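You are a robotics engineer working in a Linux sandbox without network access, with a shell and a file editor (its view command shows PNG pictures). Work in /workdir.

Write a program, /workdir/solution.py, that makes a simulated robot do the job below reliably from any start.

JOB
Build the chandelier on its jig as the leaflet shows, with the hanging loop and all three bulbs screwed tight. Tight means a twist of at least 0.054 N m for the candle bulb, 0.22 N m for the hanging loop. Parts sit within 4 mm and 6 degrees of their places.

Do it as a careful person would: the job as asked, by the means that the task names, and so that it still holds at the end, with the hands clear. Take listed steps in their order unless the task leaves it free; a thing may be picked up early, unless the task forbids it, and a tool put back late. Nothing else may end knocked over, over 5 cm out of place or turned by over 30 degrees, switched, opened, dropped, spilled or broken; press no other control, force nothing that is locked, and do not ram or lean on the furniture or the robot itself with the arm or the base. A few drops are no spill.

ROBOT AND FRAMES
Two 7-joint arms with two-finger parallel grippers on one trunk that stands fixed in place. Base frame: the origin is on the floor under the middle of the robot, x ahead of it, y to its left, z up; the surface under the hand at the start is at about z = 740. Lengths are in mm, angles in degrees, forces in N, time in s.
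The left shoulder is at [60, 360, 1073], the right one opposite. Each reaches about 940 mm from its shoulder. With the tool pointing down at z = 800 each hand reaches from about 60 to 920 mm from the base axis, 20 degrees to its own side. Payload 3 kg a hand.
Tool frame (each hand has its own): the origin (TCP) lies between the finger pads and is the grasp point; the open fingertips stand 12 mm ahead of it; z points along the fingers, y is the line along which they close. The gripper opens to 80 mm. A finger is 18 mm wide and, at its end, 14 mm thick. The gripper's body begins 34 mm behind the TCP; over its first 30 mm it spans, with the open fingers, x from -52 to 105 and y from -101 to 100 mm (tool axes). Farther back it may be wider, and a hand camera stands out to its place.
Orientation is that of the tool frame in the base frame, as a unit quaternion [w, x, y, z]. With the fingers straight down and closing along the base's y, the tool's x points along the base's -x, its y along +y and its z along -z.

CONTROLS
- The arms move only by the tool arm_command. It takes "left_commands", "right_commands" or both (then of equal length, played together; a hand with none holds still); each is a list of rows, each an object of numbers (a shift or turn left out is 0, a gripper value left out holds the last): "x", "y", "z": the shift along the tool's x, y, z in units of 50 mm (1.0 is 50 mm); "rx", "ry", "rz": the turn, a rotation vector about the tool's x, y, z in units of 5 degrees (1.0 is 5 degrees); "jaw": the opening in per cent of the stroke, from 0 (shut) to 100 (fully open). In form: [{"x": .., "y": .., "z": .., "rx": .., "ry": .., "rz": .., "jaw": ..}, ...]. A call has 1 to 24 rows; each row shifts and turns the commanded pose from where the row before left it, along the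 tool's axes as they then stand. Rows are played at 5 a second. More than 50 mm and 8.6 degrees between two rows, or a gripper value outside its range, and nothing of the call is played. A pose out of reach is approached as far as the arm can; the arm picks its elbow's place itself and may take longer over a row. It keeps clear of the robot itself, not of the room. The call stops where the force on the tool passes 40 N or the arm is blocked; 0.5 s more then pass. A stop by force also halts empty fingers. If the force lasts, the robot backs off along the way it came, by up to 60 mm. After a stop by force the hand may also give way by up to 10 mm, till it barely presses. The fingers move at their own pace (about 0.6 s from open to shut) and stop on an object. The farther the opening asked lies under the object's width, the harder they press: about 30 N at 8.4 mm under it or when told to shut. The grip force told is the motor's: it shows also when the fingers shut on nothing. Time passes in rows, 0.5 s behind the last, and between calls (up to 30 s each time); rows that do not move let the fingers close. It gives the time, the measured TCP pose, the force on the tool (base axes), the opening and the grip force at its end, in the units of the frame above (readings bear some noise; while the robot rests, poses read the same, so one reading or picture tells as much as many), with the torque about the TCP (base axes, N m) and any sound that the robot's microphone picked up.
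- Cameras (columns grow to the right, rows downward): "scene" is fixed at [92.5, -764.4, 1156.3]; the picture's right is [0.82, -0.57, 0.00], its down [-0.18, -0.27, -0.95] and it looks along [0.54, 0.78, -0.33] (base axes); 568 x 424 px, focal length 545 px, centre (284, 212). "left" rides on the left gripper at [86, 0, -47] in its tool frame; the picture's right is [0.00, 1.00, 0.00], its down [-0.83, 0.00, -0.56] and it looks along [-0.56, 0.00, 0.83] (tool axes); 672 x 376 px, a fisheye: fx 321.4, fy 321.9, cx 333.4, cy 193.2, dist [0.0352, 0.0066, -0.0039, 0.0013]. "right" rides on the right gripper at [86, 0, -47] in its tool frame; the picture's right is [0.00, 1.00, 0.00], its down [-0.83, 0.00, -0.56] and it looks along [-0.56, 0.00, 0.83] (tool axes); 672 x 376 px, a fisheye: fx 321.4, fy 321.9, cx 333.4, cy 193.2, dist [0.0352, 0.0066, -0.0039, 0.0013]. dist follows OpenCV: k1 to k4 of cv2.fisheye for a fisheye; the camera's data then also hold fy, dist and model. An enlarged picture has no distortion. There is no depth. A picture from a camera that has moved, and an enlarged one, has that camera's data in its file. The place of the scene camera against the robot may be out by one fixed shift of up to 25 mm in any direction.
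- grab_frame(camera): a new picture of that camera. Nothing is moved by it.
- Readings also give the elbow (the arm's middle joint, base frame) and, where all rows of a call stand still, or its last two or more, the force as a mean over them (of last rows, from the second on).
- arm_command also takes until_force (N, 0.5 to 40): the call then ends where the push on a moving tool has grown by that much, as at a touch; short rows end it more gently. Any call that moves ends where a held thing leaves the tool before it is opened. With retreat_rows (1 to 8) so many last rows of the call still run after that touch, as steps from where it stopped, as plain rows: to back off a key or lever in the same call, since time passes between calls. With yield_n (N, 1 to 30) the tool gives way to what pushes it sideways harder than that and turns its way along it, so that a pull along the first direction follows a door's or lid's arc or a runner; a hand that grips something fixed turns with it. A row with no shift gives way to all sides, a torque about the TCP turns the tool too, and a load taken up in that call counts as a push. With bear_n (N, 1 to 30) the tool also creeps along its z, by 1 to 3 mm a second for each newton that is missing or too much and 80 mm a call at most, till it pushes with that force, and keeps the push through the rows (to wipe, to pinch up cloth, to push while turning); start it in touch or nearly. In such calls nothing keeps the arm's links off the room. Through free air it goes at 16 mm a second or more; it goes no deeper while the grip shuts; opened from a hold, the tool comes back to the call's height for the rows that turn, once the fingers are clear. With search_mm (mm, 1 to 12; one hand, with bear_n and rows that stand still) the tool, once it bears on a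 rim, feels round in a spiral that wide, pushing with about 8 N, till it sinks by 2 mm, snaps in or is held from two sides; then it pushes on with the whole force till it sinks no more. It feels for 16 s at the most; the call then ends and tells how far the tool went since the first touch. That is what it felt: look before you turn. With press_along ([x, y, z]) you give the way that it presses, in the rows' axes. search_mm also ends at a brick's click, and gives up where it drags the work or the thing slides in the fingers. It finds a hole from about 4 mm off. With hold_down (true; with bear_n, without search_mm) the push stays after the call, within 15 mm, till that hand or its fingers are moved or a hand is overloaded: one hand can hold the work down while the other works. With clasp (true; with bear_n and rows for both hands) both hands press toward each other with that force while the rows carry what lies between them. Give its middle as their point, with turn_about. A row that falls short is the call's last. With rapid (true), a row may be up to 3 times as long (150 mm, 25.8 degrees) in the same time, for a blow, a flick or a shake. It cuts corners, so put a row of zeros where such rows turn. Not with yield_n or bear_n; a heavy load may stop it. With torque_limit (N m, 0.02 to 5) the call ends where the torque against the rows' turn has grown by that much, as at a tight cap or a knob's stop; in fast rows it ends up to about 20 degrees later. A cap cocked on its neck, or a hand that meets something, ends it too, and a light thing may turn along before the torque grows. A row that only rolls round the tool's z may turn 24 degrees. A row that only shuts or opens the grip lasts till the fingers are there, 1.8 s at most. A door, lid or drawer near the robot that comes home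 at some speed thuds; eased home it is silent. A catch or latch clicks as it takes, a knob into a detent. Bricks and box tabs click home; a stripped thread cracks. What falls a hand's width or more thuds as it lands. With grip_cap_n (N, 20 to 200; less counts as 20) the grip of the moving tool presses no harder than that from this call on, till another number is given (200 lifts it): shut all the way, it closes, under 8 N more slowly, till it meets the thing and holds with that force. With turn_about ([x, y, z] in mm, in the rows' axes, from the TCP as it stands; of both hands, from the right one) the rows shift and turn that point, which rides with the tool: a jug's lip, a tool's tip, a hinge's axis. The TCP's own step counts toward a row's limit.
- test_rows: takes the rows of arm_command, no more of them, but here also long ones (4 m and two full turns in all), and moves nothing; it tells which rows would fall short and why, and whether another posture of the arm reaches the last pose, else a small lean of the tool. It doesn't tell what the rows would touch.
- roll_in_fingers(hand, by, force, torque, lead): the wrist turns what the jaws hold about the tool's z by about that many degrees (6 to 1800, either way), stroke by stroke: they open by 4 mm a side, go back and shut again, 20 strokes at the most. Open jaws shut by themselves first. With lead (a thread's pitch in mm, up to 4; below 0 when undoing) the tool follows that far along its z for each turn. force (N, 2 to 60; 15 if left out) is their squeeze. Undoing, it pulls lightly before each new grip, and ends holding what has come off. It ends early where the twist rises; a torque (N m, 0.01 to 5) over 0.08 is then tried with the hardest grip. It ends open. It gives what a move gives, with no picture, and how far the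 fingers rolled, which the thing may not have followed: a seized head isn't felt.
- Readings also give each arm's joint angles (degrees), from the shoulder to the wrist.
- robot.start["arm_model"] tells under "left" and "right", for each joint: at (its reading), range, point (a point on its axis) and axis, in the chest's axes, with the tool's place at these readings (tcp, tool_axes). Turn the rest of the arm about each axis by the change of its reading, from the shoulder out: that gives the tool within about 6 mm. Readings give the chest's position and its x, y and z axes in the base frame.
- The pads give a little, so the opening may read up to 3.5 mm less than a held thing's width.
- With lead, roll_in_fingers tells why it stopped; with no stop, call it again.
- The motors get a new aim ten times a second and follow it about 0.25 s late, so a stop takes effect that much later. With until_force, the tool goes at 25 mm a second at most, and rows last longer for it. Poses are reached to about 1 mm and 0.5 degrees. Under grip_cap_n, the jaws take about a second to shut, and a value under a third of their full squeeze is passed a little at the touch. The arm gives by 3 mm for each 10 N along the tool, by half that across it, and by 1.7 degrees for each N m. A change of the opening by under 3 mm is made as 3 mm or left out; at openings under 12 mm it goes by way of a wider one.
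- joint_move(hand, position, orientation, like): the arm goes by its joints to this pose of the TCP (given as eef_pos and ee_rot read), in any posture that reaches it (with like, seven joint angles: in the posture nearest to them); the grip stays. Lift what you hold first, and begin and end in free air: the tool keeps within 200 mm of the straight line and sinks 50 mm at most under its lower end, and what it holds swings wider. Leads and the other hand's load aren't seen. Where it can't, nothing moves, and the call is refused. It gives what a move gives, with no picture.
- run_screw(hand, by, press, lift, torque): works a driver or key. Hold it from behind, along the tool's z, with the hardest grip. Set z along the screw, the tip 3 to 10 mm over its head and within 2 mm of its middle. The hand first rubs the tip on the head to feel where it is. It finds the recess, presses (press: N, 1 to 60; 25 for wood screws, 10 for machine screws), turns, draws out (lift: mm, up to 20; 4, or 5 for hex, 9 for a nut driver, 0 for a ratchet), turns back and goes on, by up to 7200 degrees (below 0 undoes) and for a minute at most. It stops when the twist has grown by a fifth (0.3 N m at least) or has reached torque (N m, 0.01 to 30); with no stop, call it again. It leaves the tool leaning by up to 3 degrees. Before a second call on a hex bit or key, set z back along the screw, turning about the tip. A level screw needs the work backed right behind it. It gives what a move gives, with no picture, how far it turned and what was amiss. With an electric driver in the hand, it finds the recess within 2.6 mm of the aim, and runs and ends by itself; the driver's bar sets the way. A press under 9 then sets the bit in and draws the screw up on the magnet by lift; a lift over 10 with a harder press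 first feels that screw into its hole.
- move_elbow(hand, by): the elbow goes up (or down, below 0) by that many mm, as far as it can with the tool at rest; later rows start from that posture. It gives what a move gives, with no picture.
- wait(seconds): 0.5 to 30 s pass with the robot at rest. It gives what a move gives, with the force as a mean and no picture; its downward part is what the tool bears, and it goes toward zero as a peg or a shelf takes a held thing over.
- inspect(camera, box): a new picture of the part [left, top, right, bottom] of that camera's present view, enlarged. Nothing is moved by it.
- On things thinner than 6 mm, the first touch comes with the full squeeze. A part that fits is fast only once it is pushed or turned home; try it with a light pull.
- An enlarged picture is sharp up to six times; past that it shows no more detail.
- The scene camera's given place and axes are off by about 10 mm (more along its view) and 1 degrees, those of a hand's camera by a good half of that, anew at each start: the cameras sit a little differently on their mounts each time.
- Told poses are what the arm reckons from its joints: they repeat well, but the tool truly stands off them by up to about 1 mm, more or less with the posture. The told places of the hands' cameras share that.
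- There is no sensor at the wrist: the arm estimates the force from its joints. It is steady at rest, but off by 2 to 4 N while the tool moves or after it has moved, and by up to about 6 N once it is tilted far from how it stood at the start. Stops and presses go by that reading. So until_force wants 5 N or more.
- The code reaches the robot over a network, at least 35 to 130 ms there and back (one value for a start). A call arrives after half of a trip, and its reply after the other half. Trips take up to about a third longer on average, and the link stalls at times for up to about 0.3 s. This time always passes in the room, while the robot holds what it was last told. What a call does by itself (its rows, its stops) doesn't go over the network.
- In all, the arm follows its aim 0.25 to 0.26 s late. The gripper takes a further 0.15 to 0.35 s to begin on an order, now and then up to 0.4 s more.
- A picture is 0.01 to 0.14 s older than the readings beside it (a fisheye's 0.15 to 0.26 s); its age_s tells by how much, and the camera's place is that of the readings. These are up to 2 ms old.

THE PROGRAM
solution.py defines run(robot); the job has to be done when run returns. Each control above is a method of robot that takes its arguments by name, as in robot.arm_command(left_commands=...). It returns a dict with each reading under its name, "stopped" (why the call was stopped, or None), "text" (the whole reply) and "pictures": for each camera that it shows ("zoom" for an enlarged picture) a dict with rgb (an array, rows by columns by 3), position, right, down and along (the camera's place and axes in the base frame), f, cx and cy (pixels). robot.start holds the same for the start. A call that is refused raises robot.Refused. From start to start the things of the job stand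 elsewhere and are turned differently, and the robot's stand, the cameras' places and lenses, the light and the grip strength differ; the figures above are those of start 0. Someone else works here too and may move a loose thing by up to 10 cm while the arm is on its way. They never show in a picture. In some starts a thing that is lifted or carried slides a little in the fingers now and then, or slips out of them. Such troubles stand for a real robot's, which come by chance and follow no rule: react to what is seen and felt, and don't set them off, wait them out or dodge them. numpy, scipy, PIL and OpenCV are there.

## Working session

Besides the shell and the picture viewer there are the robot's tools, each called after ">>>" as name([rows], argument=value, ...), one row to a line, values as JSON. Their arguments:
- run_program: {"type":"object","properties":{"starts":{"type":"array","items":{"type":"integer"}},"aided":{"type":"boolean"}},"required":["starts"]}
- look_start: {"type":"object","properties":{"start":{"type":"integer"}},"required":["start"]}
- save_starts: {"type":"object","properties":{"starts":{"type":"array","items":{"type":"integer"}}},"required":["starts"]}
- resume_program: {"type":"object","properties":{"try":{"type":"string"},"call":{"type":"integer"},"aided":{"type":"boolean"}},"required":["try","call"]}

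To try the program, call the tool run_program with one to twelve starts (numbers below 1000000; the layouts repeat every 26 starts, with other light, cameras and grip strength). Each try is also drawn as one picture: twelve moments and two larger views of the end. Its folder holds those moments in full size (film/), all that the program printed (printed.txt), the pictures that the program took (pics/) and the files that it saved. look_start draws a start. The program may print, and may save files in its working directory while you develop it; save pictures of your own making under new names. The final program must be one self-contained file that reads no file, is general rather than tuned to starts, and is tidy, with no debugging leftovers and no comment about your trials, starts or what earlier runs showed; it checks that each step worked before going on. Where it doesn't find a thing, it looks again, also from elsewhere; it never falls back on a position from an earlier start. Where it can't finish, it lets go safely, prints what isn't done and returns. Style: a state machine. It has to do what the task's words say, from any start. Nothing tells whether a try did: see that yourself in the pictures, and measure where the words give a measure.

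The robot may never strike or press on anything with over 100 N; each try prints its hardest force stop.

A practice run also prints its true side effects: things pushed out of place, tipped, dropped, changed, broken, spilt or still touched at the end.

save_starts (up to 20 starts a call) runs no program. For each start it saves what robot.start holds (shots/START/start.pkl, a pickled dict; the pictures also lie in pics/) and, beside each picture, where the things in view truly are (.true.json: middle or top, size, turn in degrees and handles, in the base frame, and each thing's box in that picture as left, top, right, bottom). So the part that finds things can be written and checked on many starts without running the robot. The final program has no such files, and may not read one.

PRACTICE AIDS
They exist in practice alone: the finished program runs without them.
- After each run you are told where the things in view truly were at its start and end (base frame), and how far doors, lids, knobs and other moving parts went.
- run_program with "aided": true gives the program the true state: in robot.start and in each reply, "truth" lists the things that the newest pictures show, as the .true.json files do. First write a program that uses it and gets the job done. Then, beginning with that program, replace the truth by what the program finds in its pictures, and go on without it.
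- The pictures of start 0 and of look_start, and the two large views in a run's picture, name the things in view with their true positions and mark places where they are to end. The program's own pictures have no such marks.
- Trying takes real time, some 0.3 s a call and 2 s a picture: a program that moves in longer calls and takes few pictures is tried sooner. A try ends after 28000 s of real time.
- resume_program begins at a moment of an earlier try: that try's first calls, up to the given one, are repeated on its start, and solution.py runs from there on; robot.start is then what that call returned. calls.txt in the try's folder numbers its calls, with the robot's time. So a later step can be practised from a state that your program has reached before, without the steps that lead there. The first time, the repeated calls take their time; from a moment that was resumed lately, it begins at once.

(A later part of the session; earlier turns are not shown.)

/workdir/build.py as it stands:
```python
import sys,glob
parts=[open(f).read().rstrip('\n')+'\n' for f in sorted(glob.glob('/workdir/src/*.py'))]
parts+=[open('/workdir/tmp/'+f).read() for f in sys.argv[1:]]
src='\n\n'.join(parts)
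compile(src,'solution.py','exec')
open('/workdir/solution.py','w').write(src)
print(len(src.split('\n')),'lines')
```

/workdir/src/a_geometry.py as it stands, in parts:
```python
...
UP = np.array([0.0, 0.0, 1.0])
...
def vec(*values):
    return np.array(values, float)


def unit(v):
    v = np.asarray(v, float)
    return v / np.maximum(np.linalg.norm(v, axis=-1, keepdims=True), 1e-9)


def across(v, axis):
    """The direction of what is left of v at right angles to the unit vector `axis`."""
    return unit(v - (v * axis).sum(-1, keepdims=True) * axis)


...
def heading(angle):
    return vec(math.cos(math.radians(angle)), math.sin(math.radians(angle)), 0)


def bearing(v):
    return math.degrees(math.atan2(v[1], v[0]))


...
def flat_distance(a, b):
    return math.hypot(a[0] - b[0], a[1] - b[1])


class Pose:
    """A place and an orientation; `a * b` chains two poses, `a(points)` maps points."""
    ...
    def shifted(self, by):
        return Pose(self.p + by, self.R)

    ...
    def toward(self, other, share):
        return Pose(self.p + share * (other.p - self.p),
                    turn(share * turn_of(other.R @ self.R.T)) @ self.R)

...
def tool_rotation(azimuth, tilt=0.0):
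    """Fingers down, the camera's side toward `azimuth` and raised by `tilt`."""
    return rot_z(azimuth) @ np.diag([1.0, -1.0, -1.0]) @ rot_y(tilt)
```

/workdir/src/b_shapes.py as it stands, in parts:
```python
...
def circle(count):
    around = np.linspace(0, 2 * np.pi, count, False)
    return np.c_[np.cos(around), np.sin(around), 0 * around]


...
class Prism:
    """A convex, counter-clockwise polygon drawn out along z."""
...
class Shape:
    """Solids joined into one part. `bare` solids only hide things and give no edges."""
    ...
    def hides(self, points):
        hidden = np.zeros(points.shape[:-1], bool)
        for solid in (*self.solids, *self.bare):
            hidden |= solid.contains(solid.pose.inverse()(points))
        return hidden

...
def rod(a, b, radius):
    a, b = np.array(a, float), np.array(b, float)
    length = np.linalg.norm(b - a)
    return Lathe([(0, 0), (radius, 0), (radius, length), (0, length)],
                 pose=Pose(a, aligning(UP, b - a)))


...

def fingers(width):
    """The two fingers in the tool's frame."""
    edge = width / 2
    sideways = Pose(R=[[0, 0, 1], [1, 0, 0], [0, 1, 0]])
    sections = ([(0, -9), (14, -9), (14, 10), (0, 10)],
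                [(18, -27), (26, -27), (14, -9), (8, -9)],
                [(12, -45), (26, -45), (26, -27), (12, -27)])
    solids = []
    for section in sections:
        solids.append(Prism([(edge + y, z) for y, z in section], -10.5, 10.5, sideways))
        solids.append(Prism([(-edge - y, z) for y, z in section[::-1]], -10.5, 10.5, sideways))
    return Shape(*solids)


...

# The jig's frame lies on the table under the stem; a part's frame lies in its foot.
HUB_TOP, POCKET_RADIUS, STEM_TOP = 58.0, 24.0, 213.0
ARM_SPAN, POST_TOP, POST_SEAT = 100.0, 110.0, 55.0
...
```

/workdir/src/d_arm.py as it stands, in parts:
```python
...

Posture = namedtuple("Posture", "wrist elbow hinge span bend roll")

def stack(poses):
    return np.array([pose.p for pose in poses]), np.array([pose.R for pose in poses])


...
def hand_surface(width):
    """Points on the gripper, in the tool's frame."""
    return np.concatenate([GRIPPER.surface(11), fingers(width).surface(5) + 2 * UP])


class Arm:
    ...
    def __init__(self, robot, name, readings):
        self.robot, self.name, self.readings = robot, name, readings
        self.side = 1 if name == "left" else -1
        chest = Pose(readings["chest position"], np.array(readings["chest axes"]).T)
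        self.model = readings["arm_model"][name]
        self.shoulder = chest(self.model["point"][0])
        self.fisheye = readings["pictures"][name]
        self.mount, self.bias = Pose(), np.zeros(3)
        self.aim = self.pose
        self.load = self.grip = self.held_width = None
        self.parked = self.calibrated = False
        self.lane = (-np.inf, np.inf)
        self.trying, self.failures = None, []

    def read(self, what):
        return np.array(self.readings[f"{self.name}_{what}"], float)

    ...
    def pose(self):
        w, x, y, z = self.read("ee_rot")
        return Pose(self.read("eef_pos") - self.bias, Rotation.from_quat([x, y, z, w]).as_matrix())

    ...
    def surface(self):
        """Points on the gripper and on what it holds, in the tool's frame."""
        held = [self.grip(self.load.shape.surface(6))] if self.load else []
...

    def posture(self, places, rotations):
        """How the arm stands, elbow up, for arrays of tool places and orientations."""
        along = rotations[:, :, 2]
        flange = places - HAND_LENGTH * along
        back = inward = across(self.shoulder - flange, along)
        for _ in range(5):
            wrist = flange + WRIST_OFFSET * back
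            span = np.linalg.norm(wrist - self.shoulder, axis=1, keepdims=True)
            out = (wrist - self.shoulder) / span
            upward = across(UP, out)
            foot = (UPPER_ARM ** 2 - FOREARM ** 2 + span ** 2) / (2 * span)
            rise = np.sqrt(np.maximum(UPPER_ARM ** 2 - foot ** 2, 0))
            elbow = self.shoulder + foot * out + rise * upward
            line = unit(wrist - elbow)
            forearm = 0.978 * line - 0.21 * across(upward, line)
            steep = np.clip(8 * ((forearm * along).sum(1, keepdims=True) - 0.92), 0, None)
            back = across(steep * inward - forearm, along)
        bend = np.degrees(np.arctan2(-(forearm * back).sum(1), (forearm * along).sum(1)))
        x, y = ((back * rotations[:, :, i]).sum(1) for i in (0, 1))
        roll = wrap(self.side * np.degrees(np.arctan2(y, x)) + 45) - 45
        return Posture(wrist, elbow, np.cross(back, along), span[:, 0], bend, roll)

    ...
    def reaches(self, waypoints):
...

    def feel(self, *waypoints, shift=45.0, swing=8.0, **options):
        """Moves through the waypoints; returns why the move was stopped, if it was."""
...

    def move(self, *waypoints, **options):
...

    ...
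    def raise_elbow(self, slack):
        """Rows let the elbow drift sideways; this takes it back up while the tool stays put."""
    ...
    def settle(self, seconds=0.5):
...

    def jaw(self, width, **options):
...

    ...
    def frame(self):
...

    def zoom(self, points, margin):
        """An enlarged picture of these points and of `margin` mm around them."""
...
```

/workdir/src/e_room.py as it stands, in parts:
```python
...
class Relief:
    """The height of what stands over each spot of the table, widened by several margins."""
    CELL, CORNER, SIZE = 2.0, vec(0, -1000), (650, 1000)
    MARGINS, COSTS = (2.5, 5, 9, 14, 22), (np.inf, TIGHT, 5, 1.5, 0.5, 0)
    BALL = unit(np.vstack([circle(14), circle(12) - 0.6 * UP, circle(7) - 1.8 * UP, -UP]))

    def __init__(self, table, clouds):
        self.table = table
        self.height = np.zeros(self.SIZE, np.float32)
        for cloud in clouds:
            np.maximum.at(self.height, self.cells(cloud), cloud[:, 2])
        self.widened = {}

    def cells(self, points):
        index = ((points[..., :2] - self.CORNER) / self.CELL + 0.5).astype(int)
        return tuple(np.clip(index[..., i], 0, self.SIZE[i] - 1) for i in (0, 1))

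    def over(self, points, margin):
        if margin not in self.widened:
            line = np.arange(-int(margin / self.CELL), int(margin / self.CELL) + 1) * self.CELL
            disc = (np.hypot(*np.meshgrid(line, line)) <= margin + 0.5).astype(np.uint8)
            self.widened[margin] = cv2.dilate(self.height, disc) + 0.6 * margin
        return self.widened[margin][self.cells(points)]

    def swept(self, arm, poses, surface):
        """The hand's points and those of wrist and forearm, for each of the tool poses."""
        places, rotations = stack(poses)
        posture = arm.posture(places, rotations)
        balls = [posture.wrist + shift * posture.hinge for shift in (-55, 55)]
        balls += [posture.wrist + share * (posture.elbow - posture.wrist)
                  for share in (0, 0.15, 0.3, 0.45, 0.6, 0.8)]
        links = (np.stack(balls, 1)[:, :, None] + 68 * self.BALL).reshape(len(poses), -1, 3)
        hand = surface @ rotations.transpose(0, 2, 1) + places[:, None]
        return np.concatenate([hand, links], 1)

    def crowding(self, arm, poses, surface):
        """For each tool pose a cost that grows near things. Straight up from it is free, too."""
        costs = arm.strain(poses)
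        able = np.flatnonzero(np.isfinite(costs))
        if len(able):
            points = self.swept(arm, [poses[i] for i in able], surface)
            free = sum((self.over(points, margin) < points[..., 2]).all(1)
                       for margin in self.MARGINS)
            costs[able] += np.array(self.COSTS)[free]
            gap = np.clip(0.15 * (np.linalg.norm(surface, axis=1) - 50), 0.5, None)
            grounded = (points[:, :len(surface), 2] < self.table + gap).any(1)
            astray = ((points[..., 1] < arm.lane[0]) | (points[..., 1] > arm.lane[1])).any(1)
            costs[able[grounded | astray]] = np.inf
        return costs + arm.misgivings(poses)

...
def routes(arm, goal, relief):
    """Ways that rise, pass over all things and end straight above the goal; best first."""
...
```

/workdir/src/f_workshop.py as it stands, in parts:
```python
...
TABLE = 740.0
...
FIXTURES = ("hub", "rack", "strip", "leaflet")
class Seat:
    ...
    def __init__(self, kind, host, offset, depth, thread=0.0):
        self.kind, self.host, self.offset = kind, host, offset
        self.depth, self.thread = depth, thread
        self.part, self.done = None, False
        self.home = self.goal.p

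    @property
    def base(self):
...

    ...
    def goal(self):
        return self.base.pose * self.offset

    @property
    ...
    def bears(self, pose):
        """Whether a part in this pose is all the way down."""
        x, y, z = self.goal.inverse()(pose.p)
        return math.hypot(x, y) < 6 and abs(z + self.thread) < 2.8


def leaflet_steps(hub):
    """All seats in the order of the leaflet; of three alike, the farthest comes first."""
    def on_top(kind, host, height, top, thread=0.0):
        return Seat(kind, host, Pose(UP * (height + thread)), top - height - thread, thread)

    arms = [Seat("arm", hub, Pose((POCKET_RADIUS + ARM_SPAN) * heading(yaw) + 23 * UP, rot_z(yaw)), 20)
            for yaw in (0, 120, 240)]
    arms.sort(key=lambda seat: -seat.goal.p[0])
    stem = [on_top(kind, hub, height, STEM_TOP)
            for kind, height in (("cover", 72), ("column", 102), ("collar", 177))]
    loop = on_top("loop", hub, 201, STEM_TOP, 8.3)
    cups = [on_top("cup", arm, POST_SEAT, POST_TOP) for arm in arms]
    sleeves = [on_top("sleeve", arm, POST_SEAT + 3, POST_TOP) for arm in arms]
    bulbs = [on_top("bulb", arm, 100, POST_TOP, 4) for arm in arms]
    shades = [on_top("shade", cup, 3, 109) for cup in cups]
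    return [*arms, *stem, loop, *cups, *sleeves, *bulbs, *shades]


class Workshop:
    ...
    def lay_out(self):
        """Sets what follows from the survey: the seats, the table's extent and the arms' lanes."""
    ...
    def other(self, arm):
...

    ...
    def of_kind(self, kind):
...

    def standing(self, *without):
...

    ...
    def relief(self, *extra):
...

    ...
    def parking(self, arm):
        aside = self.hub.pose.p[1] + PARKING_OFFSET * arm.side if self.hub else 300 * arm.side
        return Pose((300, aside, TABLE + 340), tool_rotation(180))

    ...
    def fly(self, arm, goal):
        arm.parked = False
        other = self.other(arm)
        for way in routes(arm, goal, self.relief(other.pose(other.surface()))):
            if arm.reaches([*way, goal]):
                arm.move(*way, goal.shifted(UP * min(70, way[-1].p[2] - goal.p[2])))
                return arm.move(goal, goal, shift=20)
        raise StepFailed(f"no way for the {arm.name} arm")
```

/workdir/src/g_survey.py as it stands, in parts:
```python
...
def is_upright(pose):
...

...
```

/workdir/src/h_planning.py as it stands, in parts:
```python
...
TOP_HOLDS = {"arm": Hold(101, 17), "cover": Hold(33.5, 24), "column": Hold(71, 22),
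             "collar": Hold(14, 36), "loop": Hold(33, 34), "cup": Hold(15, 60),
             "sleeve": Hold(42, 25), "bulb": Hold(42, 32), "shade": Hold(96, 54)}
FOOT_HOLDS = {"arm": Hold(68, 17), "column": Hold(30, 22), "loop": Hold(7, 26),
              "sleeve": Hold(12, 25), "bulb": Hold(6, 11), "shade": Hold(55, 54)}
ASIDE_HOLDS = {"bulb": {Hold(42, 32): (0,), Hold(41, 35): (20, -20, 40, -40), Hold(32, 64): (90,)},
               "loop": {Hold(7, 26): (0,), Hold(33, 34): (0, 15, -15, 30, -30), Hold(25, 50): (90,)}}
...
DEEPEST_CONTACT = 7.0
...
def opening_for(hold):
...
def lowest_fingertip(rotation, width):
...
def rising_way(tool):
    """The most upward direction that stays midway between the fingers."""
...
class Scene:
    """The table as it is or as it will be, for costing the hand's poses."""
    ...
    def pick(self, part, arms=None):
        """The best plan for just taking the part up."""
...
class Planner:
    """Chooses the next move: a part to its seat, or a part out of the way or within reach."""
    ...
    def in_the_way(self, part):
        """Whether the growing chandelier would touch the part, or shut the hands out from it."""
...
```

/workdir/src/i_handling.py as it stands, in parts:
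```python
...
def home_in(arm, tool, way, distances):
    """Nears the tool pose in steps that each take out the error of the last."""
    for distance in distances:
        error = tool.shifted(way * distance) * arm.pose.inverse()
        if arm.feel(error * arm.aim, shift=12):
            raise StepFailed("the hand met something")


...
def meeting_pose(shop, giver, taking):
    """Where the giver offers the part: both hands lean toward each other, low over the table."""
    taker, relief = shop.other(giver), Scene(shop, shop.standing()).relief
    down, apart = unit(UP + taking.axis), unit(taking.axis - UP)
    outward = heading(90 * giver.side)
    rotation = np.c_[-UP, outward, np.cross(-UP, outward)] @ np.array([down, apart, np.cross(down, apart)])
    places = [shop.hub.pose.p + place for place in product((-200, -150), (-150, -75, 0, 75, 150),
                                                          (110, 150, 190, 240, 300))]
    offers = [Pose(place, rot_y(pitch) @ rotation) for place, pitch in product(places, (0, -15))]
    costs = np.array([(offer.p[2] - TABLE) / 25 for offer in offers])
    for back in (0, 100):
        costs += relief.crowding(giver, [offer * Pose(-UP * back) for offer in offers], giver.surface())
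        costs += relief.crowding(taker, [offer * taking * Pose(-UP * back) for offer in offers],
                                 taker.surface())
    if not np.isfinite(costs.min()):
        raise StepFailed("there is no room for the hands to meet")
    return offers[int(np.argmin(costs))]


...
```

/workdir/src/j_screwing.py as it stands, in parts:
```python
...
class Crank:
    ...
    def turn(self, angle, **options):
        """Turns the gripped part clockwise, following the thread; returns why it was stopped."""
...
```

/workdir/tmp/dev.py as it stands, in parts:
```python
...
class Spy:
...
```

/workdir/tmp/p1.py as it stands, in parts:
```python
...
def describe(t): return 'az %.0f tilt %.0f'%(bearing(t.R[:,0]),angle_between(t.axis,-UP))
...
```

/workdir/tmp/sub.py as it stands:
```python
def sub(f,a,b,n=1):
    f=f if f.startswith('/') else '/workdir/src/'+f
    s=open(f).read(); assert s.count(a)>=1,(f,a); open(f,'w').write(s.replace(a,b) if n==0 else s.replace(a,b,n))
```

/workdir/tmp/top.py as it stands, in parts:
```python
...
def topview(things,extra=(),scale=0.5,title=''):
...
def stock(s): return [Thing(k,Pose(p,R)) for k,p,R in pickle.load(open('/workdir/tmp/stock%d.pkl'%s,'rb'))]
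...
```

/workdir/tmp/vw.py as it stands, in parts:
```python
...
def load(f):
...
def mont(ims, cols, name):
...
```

```bash
cd /workdir; cut -c1-30,150-480 runs/032*/calls_dev.txt; cat runs/032*/printed.txt
```

```text
1 317.5 arm_command {'left_com53, -118] e [318, 286, 1260] | left joints allow a turn about the tool's z of: [90.0, -300.0] head pan, tilt: [-12.5, 52.0] 0.7s
2 318.8 joint_move {'hand': 'l97986042), np.float64(-37.45505924335903), np.float64(44.04242170251985), np.float64(-126.89305362122253)], 'position': [np.float64(391.1), np.float64(-141.0), np.float64(864.9)], 'orientation': [np.float64(0.002), np.float64(0.97), np.float64(-0.242), np.float64(0.009)]} p [ 391.9 -141.   865.3] F [ 0.3 -0.7  0.4] M [0.1, -0.09,
3 320.0 joint_move {'hand': 'l41875), np.float64(-23.726103097561907), np.float64(39.55537810706743), np.float64(-135.43912464029904)], 'position': [np.float64(391.1), np.float64(-141.0), np.float64(864.9)], 'orientation': [np.float64(0.002), np.float64(0.97), np.float64(-0.242), np.float64(0.009)]} p [ 391.3 -141.   864.5] F [-0.1  0.1  0.7] M [0.0, -0.16, -
4 321.2 joint_move {'hand': 'l955393), np.float64(-11.902301270490012), np.float64(37.45363533977456), np.float64(-143.19902409899206)], 'position': [np.float64(391.1), np.float64(-141.0), np.float64(864.9)], 'orientation': [np.float64(0.002), np.float64(0.97), np.float64(-0.242), np.float64(0.009)]} p [ 391.5 -141.2  864.7] F [0.1 0.6 1.3] M [0.03, -0.03, -0
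5 322.6 joint_move {'hand': 'lt64(117.15016172530913), np.float64(-0.9801655381079522), np.float64(36.77409961354704), np.float64(-150.51484374282958)], 'position': [np.float64(391.1), np.float64(-141.0), np.float64(864.9)], 'orientation': [np.float64(0.002), np.float64(0.97), np.float64(-0.242), np.float64(0.009)]} p [ 391.2 -141.   864.5] F [-0.2  0.5  0.7]
6 323.8 joint_move {'hand': 'r05409717517), np.float64(-10.12240973959723), np.float64(67.94904293725752), np.float64(-32.37362278058807)], 'position': [np.float64(300.2), np.float64(-570.6), np.float64(1080.1)], 'orientation': [np.float64(-0.002), np.float64(-0.002), np.float64(1.0), np.float64(-0.002)]} p [ 300.5 -570.5 1079.8] F [ 1.2 -0.8  1.1] M [-0.02, 
7 325.1 joint_move {'hand': 'rfloat64(155.74595988367398), np.float64(-0.31539313812769126), np.float64(67.05482159271041), np.float64(-41.21425225131498)], 'position': [np.float64(300.2), np.float64(-570.6), np.float64(1080.1)], 'orientation': [np.float64(-0.002), np.float64(-0.002), np.float64(1.0), np.float64(-0.002)]} p [ 300.  -570.2 1079.9] F [ 1.5 -0.5
8 326.5 move_elbow {'hand': 'r55, 15, 69, -55] e [9, -194, 1349] | head pan, tilt: [-12.5, 52.0] 0.6s
9 327.7 joint_move {'hand': 'r845583467), np.float64(7.22876450575371), np.float64(67.55690217466461), np.float64(-47.948121116281314)], 'position': [np.float64(300.2), np.float64(-570.2), np.float64(1080.3)], 'orientation': [np.float64(-0.002), np.float64(-0.002), np.float64(1.0), np.float64(-0.002)]} p [ 299.9 -570.4 1080.4] F [ 1.1 -0.2 -0.2] M [-0.05, 0.0
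10 328.8 joint_move {'hand': '.float64(155.75127950011208), np.float64(-0.2471725760888552), np.float64(67.10157666179109), np.float64(-41.212793845157236)], 'position': [np.float64(300.2), np.float64(-570.2), np.float64(1080.3)], 'orientation': [np.float64(-0.002), np.float64(-0.002), np.float64(1.0), np.float64(-0.002)]} p [ 300.  -570.3 1080.6] F [ 1.3 -0.
11 330.0 arm_command {'right_c34] e [13, -312, 1393] | right joints allow a turn about the tool's z of: [180.0, -230.0] head pan, tilt: [-12.5, 52.0] 0.9s
12 331.0 joint_move {'hand': 'p.float64(143.91316947536868), np.float64(-0.38817110133742805), np.float64(62.447429797993586), np.float64(-31.496876797145788)], 'position': [np.float64(400.4), np.float64(-570.4), np.float64(1080.2)], 'orientation': [np.float64(-0.003), np.float64(-0.002), np.float64(1.0), np.float64(-0.002)]} p [ 400.4 -570.6 1079.8] F [ 1.1 
13 332.1 arm_command {'right_c, 62, -29] e [45, -345, 1399] | right joints allow a turn about the tool's z of: [180.0, -190.0] head pan, tilt: [-12.5, 52.0] 0.7s
now left p [ 391.1 -141.   864.9] q [   0.3   46.9   61.   113.3  -53.9   53.  -117.9] de [143.1 100.7 -63.9] bend 37 roll -151 t 317.5
after left p [ 391.2 -141.   864.5] q [  58.    25.3   -1.4  116.9    0.    37.1 -151.5] de [-2.3 -2.  -0.5] bend 37 roll -151 t 322.6
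now right p [ 300.2 -570.6 1080.1] q [-11.2 -47.7 -26.3 154.9 -20.6  70.9 -22.8] de [ -70.7 -101.3  -20.8] bend 67 roll -41 t 322.6
after right p [ 300.  -570.2 1079.9] q [-41.7 -42.9   0.5 155.8   0.1  67.1 -41.5] de [1.6 1.4 0.3] bend 67 roll -41 t 325.1
down right p [ 300.2 -570.2 1080.3] q [-63.7 -45.6  20.1 155.3  15.   69.1 -55. ] de [ 65.8  64.7 -11.8] bend 67 roll -41 t 326.5
after right p [ 300.  -570.3 1080.6] q [-41.8 -42.9   0.7 155.8   0.2  67.2 -41.6] de [1.7 2.3 0.2] bend 67 roll -41 t 328.8
moved right p [ 400.4 -570.4 1080.2] q [-38.1 -26.3   6.  143.9   2.6  62.5 -34. ] de [ 8.9 13.6  0. ] bend 62 roll -32 t 330.0
after right p [ 400.4 -570.6 1079.8] q [-33.3 -26.3   1.6 144.1   0.5  62.3 -32.3] de [1.8 3.5 0.1] bend 62 roll -32 t 331.0
moved right p [ 450.5 -570.  1080.3] q [-31.9 -18.2   3.5 136.8   0.9  61.6 -29.2] de [ 3.2  5.3 -0.3] bend 62 roll -28 t 332.1
```

```bash
cd /workdir; cat > tmp/t4.py <<'E'
import pickle,glob,sys,numpy as np
for run in sys.argv[1:]:
    last={}; D=[l.split() for l in open('/workdir/runs/%s/dev.txt'%run) if l.startswith('## ') and 'call' in l]
    for f in sorted(glob.glob('/workdir/runs/%s/v*.pkl'%run)):
        z=pickle.load(open(f,'rb')); t=z['truth'] or []
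        t=t['things'] if isinstance(t,dict) else t
        cur={}
        for x in t: cur.setdefault(x['name'],[]).append(np.array(x['centre']))
        for n,ps in cur.items():
            seen=last.setdefault(n,[])
            for p in ps:
                if p[2]<800 and not any(np.linalg.norm(p-q)<4 for q in seen):
                    if z['n']>150 and np.linalg.norm(p[:2]-z['tool'][0][:2])>25: print(run,z['n'],n,p,'tool',z['tool'][0].round(),[d[1]+' '+d[3]+' '+d[-1] for d in D if int(d[3])<=z['n']][-1])
                    seen.append(p)
E
python3 tmp/t4.py 024_start7 024_start4 024_start3 024_start1 024_start5| cut -c1-150; grep -B12 "recover call 632" runs/024_start7/dev.txt | cut -c1-150
```

```text
024_start7 632 brass cup [ 644. -380.  747.] tool [ 632. -461.  786.] recover 632 be
024_start7 957 candle bulb [ 742. -473.  792.] tool [ 747. -502.  793.] hand_over 957 bulb
024_start4 807 candle bulb [409.  13. 792.] tool [385.  -4. 794.] hand_over 807 bulb
024_start3 889 candle bulb [ 557. -182.  791.] tool [ 565. -208.  794.] hand_over 889 bulb
024_start1 733 candle bulb [ 381. -136.  792.] tool [ 357. -122.  796.] hand_over 733 bulb
   fit cup [614] at [411.4 121.2 776.2] d [-0.7 -0.2 -0.1] r [ 0.2 -0.2  0. ] score 0.68
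   truth [([412.0, 122.0, 782.0], -28.0, 0), ([631.0, -460.0, 747.0], 127.0, 0), ([406.0, 270.0, 747.0], -19.0, 0)]
## insert call 614 t 1012.8 cup 
   fit cup [618] at [661.3 -76.2 892. ] d [ 0.1  0.1 -0. ] r [ 0.1  0.1 -0. ] score 0.67
   fit cup [618] at [661.3 -76.2 892. ] d [ 0.1  0.1 -0. ] r [ 0.1  0.1 -0. ] score 0.67
   fit arm [619] at [ 632.2 -103.6  760.8] d [-0.6 -3.3  0.1] r [-0.1 -0.1  0. ] score 0.64
   fit cup [627] at [ 634.5 -103.5  817.8] d [ 1.  -0.3  2. ] r [ 0.8 -1.4 -0. ] score 0.85
   truth [([635.0, -103.0, 824.0], -38.0, 0), ([631.0, -460.0, 747.0], 127.0, 0), ([406.0, 270.0, 747.0], -19.0, 0)]
## plan call 627 t 1030.7 cup 
   PLAN cup [ 631.1 -460.2  741. ] right az -90 tilt 0 Hold(height=15, width=60) right seat 3.5
## fetch call 627 t 1030.7 cup 
   fit cup [632] at [ 630.3 -458.1  741. ] d [-0.8  2.2 -0. ] r [-0.  0. -0.] score 0.10
## recover call 632 t 1038.8 cup TROUBLE: the cup is not where it should be
```

```bash
cd /workdir/tmp; python3 - <<'E'
from sub import sub
# shapes
sub('b_shapes.py','''def fingers(width):
    """The two fingers in the tool's frame."""
    edge = width / 2
    sideways = Pose(R=[[0, 0, 1], [1, 0, 0], [0, 1, 0]])
''','''ALONG_X = Pose(R=[[0, 0, 1], [1, 0, 0], [0, 1, 0]])


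def fingers(width):
    """The two fingers in the tool's frame."""
    edge = width / 2
''')
sub('b_shapes.py','10.5, sideways))','10.5, ALONG_X))',0)
sub('b_shapes.py','''# The jig's frame lies''','''# The forearm's frame lies in the wrist; y points to the robot's middle and z away from the elbow.
FOREARM_LINK = Shape(
    rod((0, -60, 0), (0, 133, 0), 54),
    Prism([(-60, 0), (-60, -280), (70, -280), (120, -160), (133, 0)], -54, 54, ALONG_X))

# The jig's frame lies''')
sub('d_arm.py','"wrist elbow hinge span bend roll"','"wrist elbow axes span bend roll"')
sub('d_arm.py','''        return Posture(wrist, elbow, np.cross(back, along), span[:, 0], bend, roll)''','''        hinge = self.side * np.cross(back, along)
        axes = np.stack([np.cross(hinge, forearm), hinge, forearm], 1)
        return Posture(wrist, elbow, axes, span[:, 0], bend, roll)''')
sub('e_room.py','''    BALL = unit(np.vstack([circle(14), circle(12) - 0.6 * UP, circle(7) - 1.8 * UP, -UP]))
''','''    LINK = FOREARM_LINK.surface(14)[~FOREARM_LINK.hides(FOREARM_LINK.surface(14))]
''')
sub('e_room.py','''            np.maximum.at(self.height, self.cells(cloud), cloud[:, 2])''','''            np.maximum.at(self.height.ravel(), self.cells(cloud), cloud[:, 2])''')
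sub('e_room.py','''        index = ((points[..., :2] - self.CORNER) / self.CELL + 0.5).astype(int)
        return tuple(np.clip(index[..., i], 0, self.SIZE[i] - 1) for i in (0, 1))

    def over(self, points, margin):
''','''        index = [((points[..., i] - self.CORNER[i]) / self.CELL + 0.5).astype(int) for i in (0, 1)]
        return np.ravel_multi_index(index, self.SIZE, mode="clip")

    def widen(self, margin):
''')
sub('e_room.py','''            self.widened[margin] = cv2.dilate(self.height, disc) + 0.6 * margin
        return self.widened[margin][self.cells(points)]
''','''            self.widened[margin] = cv2.dilate(self.height, disc).ravel() + 0.6 * margin
        return self.widened[margin]

    def over(self, points, margin):
        return self.widen(margin)[self.cells(points)]
''')
sub('e_room.py','''        balls = [posture.wrist + shift * posture.hinge for shift in (-55, 55)]
        balls += [posture.wrist + share * (posture.elbow - posture.wrist)
                  for share in (0, 0.15, 0.3, 0.45, 0.6, 0.8)]
        links = (np.stack(balls, 1)[:, :, None] + 68 * self.BALL).reshape(len(poses), -1, 3)
        hand = surface @ rotations.transpose(0, 2, 1) + places[:, None]
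        return np.concatenate([hand, links], 1)
''','''        hand = surface @ rotations.transpose(0, 2, 1) + places[:, None]
        return np.concatenate([hand, self.LINK @ posture.axes + posture.wrist[:, None]], 1)
''')
sub('e_room.py','''            free = sum((self.over(points, margin) < points[..., 2]).all(1)
                       for margin in self.MARGINS)
''','''            cells, heights = self.cells(points), points[..., 2].astype(np.float32)
            free = sum((self.widen(margin)[cells] < heights).all(1) for margin in self.MARGINS)
''')
sub('e_room.py','''grounded = (points[:, :len(surface), 2] < self.table + gap).any(1)''','''grounded = (heights[:, :len(surface)] < self.table + gap).any(1)''')
# workshop
sub('f_workshop.py','''        self.home = self.goal.p
''','''        self.home = self.base.pose(offset.p)
''')
sub('f_workshop.py','''        return self.base.pose * self.offset
''','''        goal = self.base.pose * self.offset
        return Pose((*goal.p[:2], self.home[2]), goal.R)
''')
sub('f_workshop.py','abs(z + self.thread) < 2.8','abs(z + self.thread) < 3.2')
sub('f_workshop.py','heading(yaw) + 23 * UP','heading(yaw) + 22.5 * UP')
sub('f_workshop.py','hub, 201, STEM_TOP, 8.3)','hub, 200, STEM_TOP, 9.3)')
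sub('f_workshop.py','POST_SEAT + 3,','POST_SEAT + 4,')
sub('f_workshop.py','arm, 100, POST_TOP, 4)','arm, 99, POST_TOP, 8)')
sub('f_workshop.py','cup, 3, 109)','cup, 3.5, 109)')
sub('f_workshop.py','Pose((300, aside,','Pose((400, aside,')
sub('f_workshop.py','''        other = self.other(arm)
        for way in routes(arm, goal, self.relief(other.pose(other.surface()))):
            if arm.reaches([*way, goal]):
                arm.move(*way, goal.shifted(UP * min(70, way[-1].p[2] - goal.p[2])))
                return arm.move(goal, goal, shift=20)
''','''        other = self.other(arm)
        for way in routes(arm, goal, self.relief(other.pose(other.surface()))):
            if arm.reaches([*way, goal]):
                for leg in np.array_split(way, math.ceil(len(way) / 14)):
                    arm.raise_elbow(20)
                    arm.move(*leg)
                arm.raise_elbow(4)
                near = goal.shifted(UP * min(70, way[-1].p[2] - goal.p[2]))
                return arm.move(near, *(near.toward(goal, share) for share in (0.4, 0.7, 0.9, 1, 1)))
''')
sub('i_handling.py','''    for back in (0, 100):
        costs += relief.crowding(giver, [offer * Pose(-UP * back) for offer in offers], giver.surface())
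        costs += relief.crowding(taker, [offer * taking * Pose(-UP * back) for offer in offers],
                                 taker.surface())
''','''    for arm, hand in ((giver, Pose()), (taker, taking)):
        costs += 2 * np.max([relief.crowding(arm, [offer * hand * Pose(-UP * back) for offer in offers],
                                             arm.surface()) for back in range(0, 101, 20)], 0)
''')
sub('i_handling.py','''arm.feel(error * arm.aim, shift=12):''','''arm.feel(error * arm.aim, shift=12, until_force=12):''')
E
cd ..; cat tmp/top.py | head -20; python3 build.py; cd tmp; (python3 p1.py 0 1 2 3 4 5 6 7 8 9 > o1.txt &  python3 p1.py 10 11 12 13 15 16 20 21 22 > o2.txt; wait); cat o1.txt o2.txt
```

```text
from lib import *
import sys
COL={'arm':(0,0,0),'cover':(60,60,60),'column':(0,0,200),'collar':(200,150,0),'loop':(200,0,0),'cup':(220,180,60),'sleeve':(0,160,0),'bulb':(255,0,255),'shade':(0,200,220),'hub':(120,80,40),'rack':(150,110,70),'strip':(170,130,90),'leaflet':(200,200,200)}
def topview(things,extra=(),scale=0.5,title=''):
    im=np.full((int(800*scale),int(1400*scale),3),255,np.uint8)
    def px(p): return (np.c_[(700-p[:,1]),(1000-p[:,0])]*scale).astype(int)
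    for t in sorted(things,key=lambda t:t.kind not in('leaflet','rack','strip','hub')):
        u=px(t.surface(2.5)); ok=(u>=0).all(1)&(u<im.shape[1::-1]).all(1); im[u[ok,1],u[ok,0]]=COL.get(t.kind,(0,0,0))
    for c,col in extra:
        u=px(c); ok=(u>=0).all(1)&(u<im.shape[1::-1]).all(1); im[u[ok,1],u[ok,0]]=col
    cv2.putText(im,title,(3,14),0,0.5,(255,0,0),1)
    return im
def stock(s): return [Thing(k,Pose(p,R)) for k,p,R in pickle.load(open('/workdir/tmp/stock%d.pkl'%s,'rb'))]
if __name__=='__main__':
    mont([topview(stock(s),title=str(s)) for s in (0,3,5,7,15,16,20,21)],2,'a.png')
2253 lines
0 OK 6s worst 1 (loopR0:12) (shadeL0:11) armL:2 armL:3 armL:2 covR45:12 colR10:7 colR:2 looR:3 cupL10:4 cupL10:4 cupL20:9 sleL:2 sleL:3 sleL20:4 bulR:4 bulR:6 bulR12:9 shaL:1 shaL:1 shaR20:11
1 OK 6s worst 2 (bulbL0:21) (bulbR15:26) armL10:3 armL:2 armL:2 covR45:13 colL:4 colR:2 looR:4 cupL10:4 cupL:3 cupR:4 sleL:2 sleL:2 sleL10:3 bulL:5 bulR:7 bulR12:13 shaR:1 shaR:1 shaR:2
2 FAIL no hand can bring a bulb to its place [(array([631.03, -12.77, 760.07]), -73.95104334089024)] [498.31  57.38 869.5 ] armL:9 armL:2 armL:2 covR45:17 colR:3 colR:2 (shadeR0:10) (sleeveR10:13) (loopR30:20) looR:4 cupR10:5 cupL:3 cupL:4 sleR:1 sleL:2 sleR:2 bulR:5 bulR:7
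3 FAIL no hand can bring a bulb to its place [(array([769.52,  83.47, 760.82]), -75.55560447406002)] [597.36 159.51 869.5 ] (coverR0:22) (sleeveL10:11) armL:4 armL:2 armL:3 covR45:12 colR10:4 colR:2 looR12:7 cupL10:6 cupR:3 cupL:4 sleL10:3 sleL:1 sleL10:3 bulR:7 (shadeR20:12) bulR:7
4 OK 10s worst 3 (loopL0:23) (sleeveR0:10) (sleeveR20:17) armL:2 armL:2 armL:2 covR45:12 colR10:4 colR:2 looL:4 cupL10:4 cupL:3 cupL20:5 sleL:2 sleR10:4 sleL20:5 bulR:5 bulR12:14 (bulbR12:15) bulR:6 shaL:2 shaR:1 shaR:2
5 OK 7s worst 1 (coverR0:23) armL10:6 armL:2 armL:2 covR45:12 colL:3 colR30:7 looL:3 cupR30:10 cupL:3 cupL:4 sleL10:4 sleL10:3 sleL30:7 bulR:11 bulR:6 (shadeR0:6) (bulbR15:15) bulL:6 shaR10:4 shaR:1 shaR10:3
6 FAIL no hand can bring a loop to its place [(array([742.92, -11.36, 755.83]), -89.83350062720935)] [610.1   -0.18 949.3 ] armL:3 armL:3 armL:2 covR45:12 colR10:2 colR20:4
7 OK 7s worst 1 (cupR20:18) (columnL0:12) armL10:3 armL:2 armL:2 covL45:12 colL:3 colR10:4 (loopR12:24) looR:4 cupR10:4 cupR:4 cupL10:4 sleL:2 sleR10:4 sleR20:4 bulR:4 bulR:6 bulR12:8 shaR:1 shaR:1 shaR30:6
8 OK 9s worst 1 (cupL0:8) (cupL20:22) (bulbR0:27) armL:2 armL:2 armL:2 covR45:12 colL:3 colR:1 looR:4 cupL10:4 cupL:3 cupL:3 sleL:2 sleL10:3 sleL20:8 bulR:5 (shadeR0:9) bulR:6 (bulbR0:17) bulR:7 shaL:1 shaR:1 shaR:2
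9 FAIL no hand can bring a loop to its place [(array([686.56,  50.38, 755.39]), 35.498659468066805)] [608.8 100.4 949.3] (shadeR0:11) (cupL10:21) (bulbL12:23) (bulbR0:20) armL:2 armL:2 armL:2 covR45:12 colL:3 colR10:3
10 FAIL no hand can bring a loop to its place [(array([802.89,  58.68, 755.22]), 122.1721569436084)] [710.   99.8 949.3] (cupL0:25) armL10:11 armL:2 armL:3 covL45:12 colR20:8 colR10:3
11 OK 6s worst 1 (cupR10:15) (sleeveR0:10) armL:3 armR:2 armL:2 covR45:12 colL10:4 colR:1 (shadeR0:11) looR12:6 cupR10:4 cupR:3 cupL10:4 sleR:1 sleL:1 sleR10:7 bulR:4 bulR:6 bulL12:9 shaR:1 shaR:1 shaR10:3
12 OK 7s worst 1 (bulbR0:20) (sleeveR0:10) armL:3 armL:2 armL:2 covL45:12 colR:3 colR:2 (loopR0:14) looR:3 cupR10:4 cupL10:4 cupL:5 sleR:1 sleL:2 sleL:1 bulR:4 bulR12:18 (bulbR0:10) bulL:7 shaR:1 shaR10:3 shaR20:5
13 OK 19s worst 8 armL:2 armL:2 armL:2 covR45:12 colR10:4 colR:2 looR24:8 cupL10:4 cupL10:4 cupL30:6 sleR:1 sleL:2 sleL:2 bulR:4 (bulbL30:24) bulL:6 (bulbR30:24) bulR:6 shaR:1 shaR:1 shaR:1
15 OK 13s worst 6 (cupL20:17) (bulbR0:17) (shadeR0:12) (sleeveR20:20) armL30:8 armL:2 armL:2 covR45:12 colR10:4 colR:2 looL:3 cupR10:6 cupL:4 cupL:4 sleR10:5 sleL:2 sleL10:3 bulL:7 bulR:7 (bulbR15:18) bulL:6 shaR10:3 shaR:1 shaR30:7
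16 FAIL no hand can bring a cup to its place [(array([796.65, -25.55, 740.16]), 8.89378124284713)] [598.22  56.85 817.5 ] (shadeR10:13) (bulbL12:20) (sleeveR0:14) armL30:8 armL:2 armL:2 covR45:12 colR:3 colR:3 (sleeveR10:13) (loopR0:23) looR:4 cupR:7 cupL:3
20 OK 8s worst 2 (bulbR15:16) (sleeveR0:8) armL:2 armL:2 armL:2 covR45:12 colR20:6 colR:2 looR:4 cupR10:4 cupL:3 cupL:5 sleR:1 sleR:1 sleL:2 bulR12:8 (shadeR0:9) bulR12:9 (bulbR0:11) bulL:6 shaR:1 shaL10:2 shaR10:3
21 OK 6s worst 1 (loopR12:13) armR10:3 armL:2 armL:2 covL45:12 colR:3 colR10:3 looR:3 cupR10:4 cupL20:5 cupL:8 sleL:2 sleL10:4 sleL30:7 bulR:4 bulR24:13 (shadeR0:8) bulR:6 shaR:1 shaL:1 shaR10:3
22 OK 9s worst 2 (cupR0:12) (bulbR0:16) (shadeR10:12) armL:2 armL:2 armL:2 (shadeL20:17) covR45:13 colL:3 colL:2 looL:4 cupL10:4 cupR:3 cupL:3 sleL:2 sleR20:5 sleL45:10 bulR:4 bulR:6 (shadeR0:6) bulR:7 shaR10:3 shaL10:3 shaL10:3
```

```bash
cd /workdir/tmp; cat lib.py | head -20; cat > t5.py <<'E'
from p1 import *
def setup(s):
    shop=Workshop(Fake); shop.things=stock(s); shop.hub=shop.of_kind('hub')[0]; shop.lay_out(); return shop,Planner(shop)
if __name__=='__main__':
  ims=[]
  for s,kind,xy in ((2,'bulb',(631,-13)),(3,'bulb',(769,83)),(6,'loop',(743,-11)),(9,'loop',(686,50)),(10,'loop',(803,59)),(16,'cup',(797,-25))):
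    shop,P=setup(s); part=min(shop.of_kind(kind),key=lambda t:flat_distance(t.pose.p,xy))
    fix=[t for t in shop.things if t.kind in FIXTURES]
    print(s,kind,'rel',part.pose(part.shape.middle)-shop.hub.pose.p,'axis %.0f'%bearing(part.pose.axis),'hubyaw %.0f'%bearing(shop.hub.pose.R[:,0]),'in way',P.in_the_way(part))
    for name,things in (('all',shop.standing(part)),('fix',fix)):
        sc=Scene(shop,things)
        for arm in shop.arms:
            p=sc.pick(part,[arm]); print('   ',name,arm.name,'%.1f'%p.cost,describe(p.tool) if p.part else '',p.hold)
    ims.append(topview(shop.things,title=str(s),scale=0.45))
  mont(ims,2,'a.png')
E
python3 t5.py
```

```text
import glob,pickle,time
exec(''.join(open(f).read() for f in sorted(glob.glob('/workdir/src/[a-y]_*.py'))))
np.set_printoptions(suppress=True,precision=2,linewidth=180)
from vw import load,mont
def mkview(z,cal=None):
    m=small_pose(np.zeros(6) if cal is None else cal[z['hand']])
    return View(z,m,Pose(*z['tool']),z['width'],np.zeros(3))
def overlay(v,items,size=None,gamma=0.7):
    im=(255*(v.rgb/255.)**gamma).astype(np.uint8)
    s=(size or im.shape[1])/im.shape[1]
    im=cv2.resize(im,None,fx=s,fy=s,interpolation=cv2.INTER_AREA if s<1 else cv2.INTER_CUBIC)
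    for it in items:
        shape,pose=it[:2]
        pts,n=visible_outline(shape,pose,v,it[2] if len(it)>2 else (),1.5)
        for u in (v.project(pose(pts))+0.5)*s-0.5: cv2.circle(im,(int(round(u[0])),int(round(u[1]))),0,(255,0,255),-1); cv2.circle(im,(int(round(u[0]))+1,int(round(u[1]))),0,(255,0,255),-1)
    return im
def label(im,t): 
    im=np.ascontiguousarray(im); cv2.putText(im,t,(3,14),0,0.5,(255,255,0),1); return im
2 bulb rel [79.33  6.54 16.78] axis -74 hubyaw 0 in way True
    all left inf  None
    all right inf  None
    fix left inf  None
    fix right inf  None
3 bulb rel [117.91   0.44  17.34] axis -76 hubyaw 0 in way True
    all left inf  None
    all right inf  None
    fix left 11.2 az 110 tilt 27 Hold(height=6, width=11)
    fix right inf  None
6 loop rel [132.89 -35.06   8.36] axis -90 hubyaw 0 in way True
    all left inf  None
    all right inf  None
    fix left inf  None
    fix right inf  None
9 loop rel [ 97.32 -36.07   8.42] axis 35 hubyaw 0 in way True
    all left inf  None
    all right inf  None
    fix left inf  None
    fix right inf  None
10 loop rel [ 79.96 -20.55   9.28] axis 122 hubyaw -0 in way True
    all left inf  None
    all right inf  None
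    fix left inf  None
    fix right inf  None
16 cup rel [136.45  24.94   7.06] axis 9 hubyaw 0 in way True
    all left inf  None
    all right inf  None
    fix left 7.0 az -20 tilt 30 Hold(height=15, width=60)
    fix right 43.9 az -0 tilt 10 Hold(height=15, width=60)
```

View /workdir/tmp/a.png

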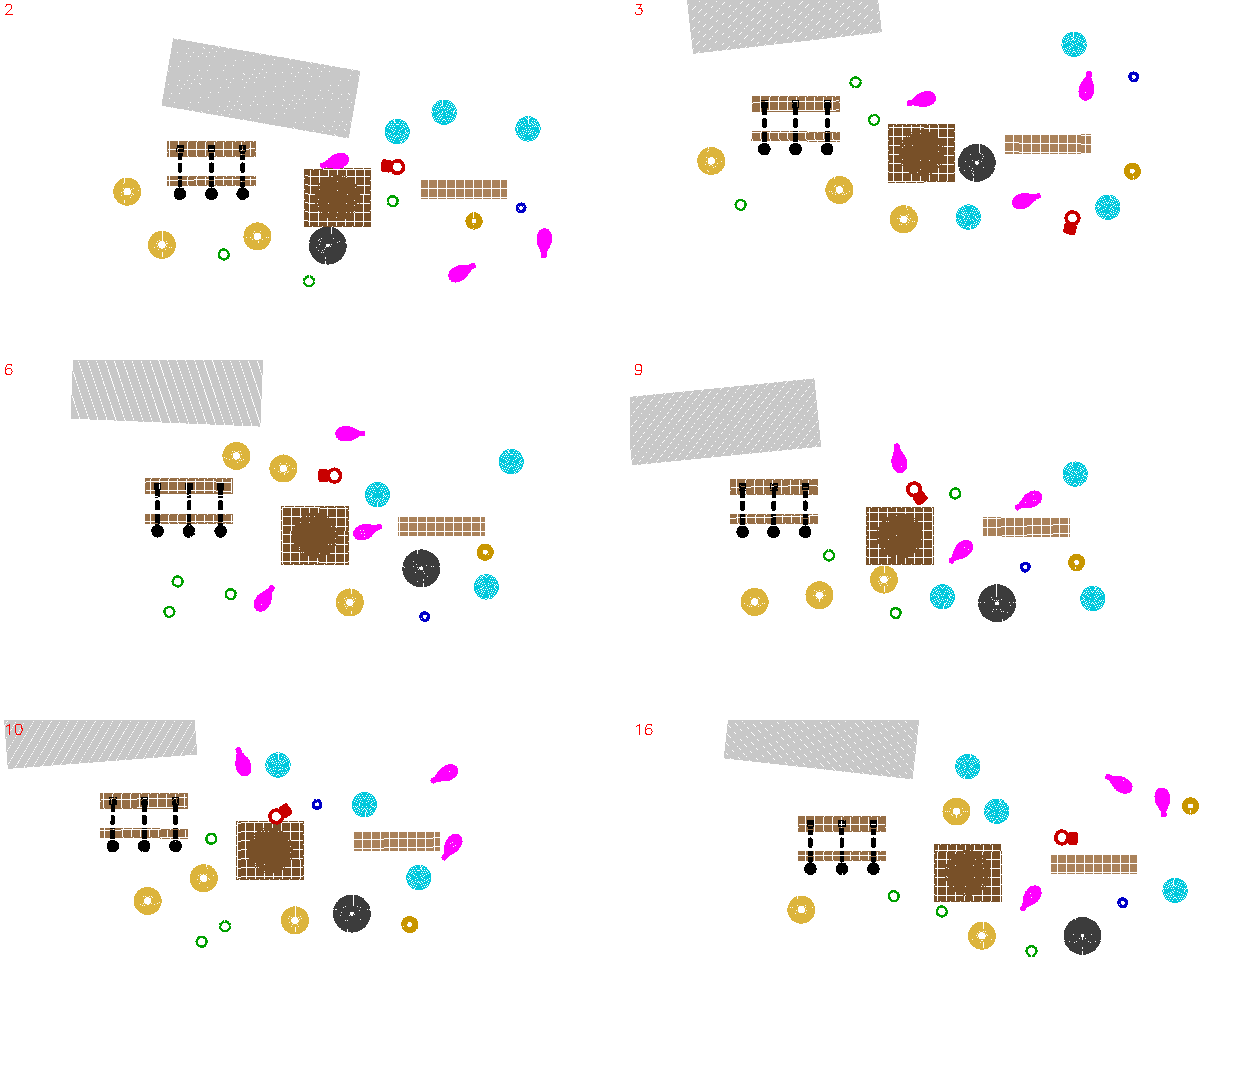

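```bash
cd /workdir/tmp; python3 - <<'E'
from sub import sub
sub('d_arm.py','''            upward = across(UP, out)
''','''            upward = across(UP, out)
            upward = math.cos(swivel) * upward + math.sin(swivel) * np.cross(upward, out)
''')
sub('d_arm.py','''        along = rotations[:, :, 2]
        flange''','''        along, swivel = rotations[:, :, 2], math.radians(self.side * self.swivel)
        flange''')
sub('d_arm.py','''        self.trying, self.failures = None, []
''','''        self.trying, self.failures = None, []
        self.swivel = 0.0
''')
E
cat > t6.py <<'E'
from t5 import *
def sg(part,hold,skews,tilts,leans,extra=18):
    centre=part.pose(UP*hold.height); out=[]
    for skew,flip,tilt,lean in product(skews,(0,180),tilts,leans):
        az=bearing(-part.pose.axis)+skew+flip if not is_upright(part.pose) else skew+flip
        tool=Pose(centre,turn(lean*heading(az))@tool_rotation(az,tilt)); way=rising_way(tool)
        least=(TABLE+2-centre[2]-lowest_fingertip(tool.R,hold.width+extra))/way[2]
        for rise in np.arange(max(least,0),DEEPEST_CONTACT,3): out.append((tool.shifted(way*rise),(skew,flip,tilt,lean,round(rise))))
    return out
for s,kind,xy in ((2,'bulb',(631,-13)),(3,'bulb',(769,83)),(6,'loop',(743,-11)),(9,'loop',(686,50)),(10,'loop',(803,59)),(16,'cup',(797,-25))):
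    shop,P=setup(s); part=min(shop.of_kind(kind),key=lambda t:flat_distance(t.pose.p,xy))
    sc=Scene(shop,[t for t in shop.things if t.kind in FIXTURES+('arm',)])
    holds=ASIDE_HOLDS.get(kind,{TOP_HOLDS['cup']:range(0,180,15)})
    if kind=='bulb': holds={**holds,FOOT_HOLDS['bulb']:(0,)}
    print(s,kind)
    for sw in (0,40,-40):
        res=[]
        for arm in shop.arms:
            arm.swivel=sw
            for hold,skews in holds.items():
                T=sg(part,hold,skews,(0,10,-10,20,-20,30,-30,40,-40,50,60),(0,) if kind=='cup' else (0,10,-10,20,-20))
                if not T: continue
                c=np.concatenate([sc.relief.crowding(arm,[t for t,_ in T[i:i+200]],hand_surface(opening_for(hold))) for i in range(0,len(T),200)])
                i=np.argmin(c)
                if np.isfinite(c[i]): res.append((round(c[i],1),arm.name[0],tuple(hold),T[i][1],int((c<40).sum())))
        print('  sw',sw,*[str(r).replace('np.float64','').replace(' ','') for r in sorted(res)[:4]])
E
python3 t6.py
```

```text
2 bulb
  sw 0
  sw 40
  sw -40
3 bulb
  sw 0 ((3.7),'l',(6,11),(0,0,-20,20,6),6)
  sw 40 ((3.6),'l',(6,11),(0,0,-20,20,6),1) ((6.0),'l',(41,35),(40,180,20,0,6),3) ((42.4),'r',(32,64),(90,180,20,0,6),0)
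  sw -40 ((4.1),'l',(6,11),(0,0,-20,20,6),6) ((42.8),'l',(41,35),(20,0,-10,10,6),0)
6 loop
  sw 0
  sw 40
  sw -40
9 loop
  sw 0
  sw 40
  sw -40
10 loop
  sw 0
  sw 40
  sw -40
16 cup
  sw 0 ((6.4),'l',(15,60),(165,180,30,0,5),2) ((41.8),'r',(15,60),(165,180,20,0,4),0)
  sw 40 ((3.1),'l',(15,60),(165,180,20,0,4),10)
  sw -40 ((41.6),'l',(15,60),(165,180,40,0,5),0)
```

```bash
cd /workdir; python3 - <<'E'
import pickle
for k,p,R in pickle.load(open('tmp/stock0.pkl','rb')):
    if k in('hub','strip','rack'): print(k,p,R[:,0])
E
cat > tmp/ph.py <<'E'
def run(robot):
    spy=Spy(robot); shop=Workshop(spy); L,R=shop.arms
    hub=[p for k,p,_ in pickle.load(open('/workdir/tmp/stock0.pkl','rb')) if k=='hub'][0]
    P=lambda p,az=180,t=0:Pose(p,tool_rotation(az,t))
    def t(tag):
        r=spy.grab_frame(camera='scene'); T=r['truth']; T=T['things'] if isinstance(T,dict) else T
        print(tag,L.pose.p,L.read('force'),L.width,[x for x in T if 'hub' in x['name'] and 'cover' not in x['name'] or 'jig' in x['name']])
    R.move(P((450,-330,1100)))
    L.jaw(30); L.move(P(hub+UP*290),P(hub+UP*240),P(hub+UP*240)); L.feel(P(hub+UP*195),shift=5,until_force=8); L.settle(); t('down')
    L.jaw(0); t('shut'); L.frame(); L.feel(P(hub+UP*275),shift=4,until_force=25); L.settle(); t('up'); L.frame()
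    L.move(P(hub+UP*330),shift=15); L.settle()
    R.move(P(hub+vec(-30,-200,210),90,40)); R.settle(); R.zoom(np.array([hub+UP*130,hub+UP*200]),70); R.zoom(np.array([hub+UP*20]),80)
    R.move(P((450,-330,1100)))
    L.zoom(np.array([hub+UP*20]),80)
    L.move(P(hub+vec(-200,130,330)),shift=20); L.move(P(hub+vec(-200,130,215)),shift=10); L.feel(P(hub+vec(-200,130,150)),shift=2.5,until_force=8); L.settle(); t('table'); L.frame()
    L.jaw(30); L.settle(2); t('open'); L.frame(); L.jaw(0)
    L.move(P(hub+vec(-200,130,290)),shift=10); L.move(P(hub+UP*290),P(hub+UP*240),shift=15); L.feel(P(hub+UP*190),shift=2.5,until_force=8); L.settle(); t('back'); L.jaw(30); L.move(P(hub+UP*260)); t('end'); L.frame()
E
python3 build.py dev.py ph.py
```

```text
hub [559.51510558  49.76476298 740.        ] [0.99999832 0.00183376 0.        ]
rack [568.45545085 328.86727329 740.        ] [-0.9999977  -0.00214599 -0.        ]
strip [ 579.2514404  -231.0034373   740.73326229] [ 9.99994874e-01  3.20199603e-03 -4.24081591e-09]
2327 lines
```

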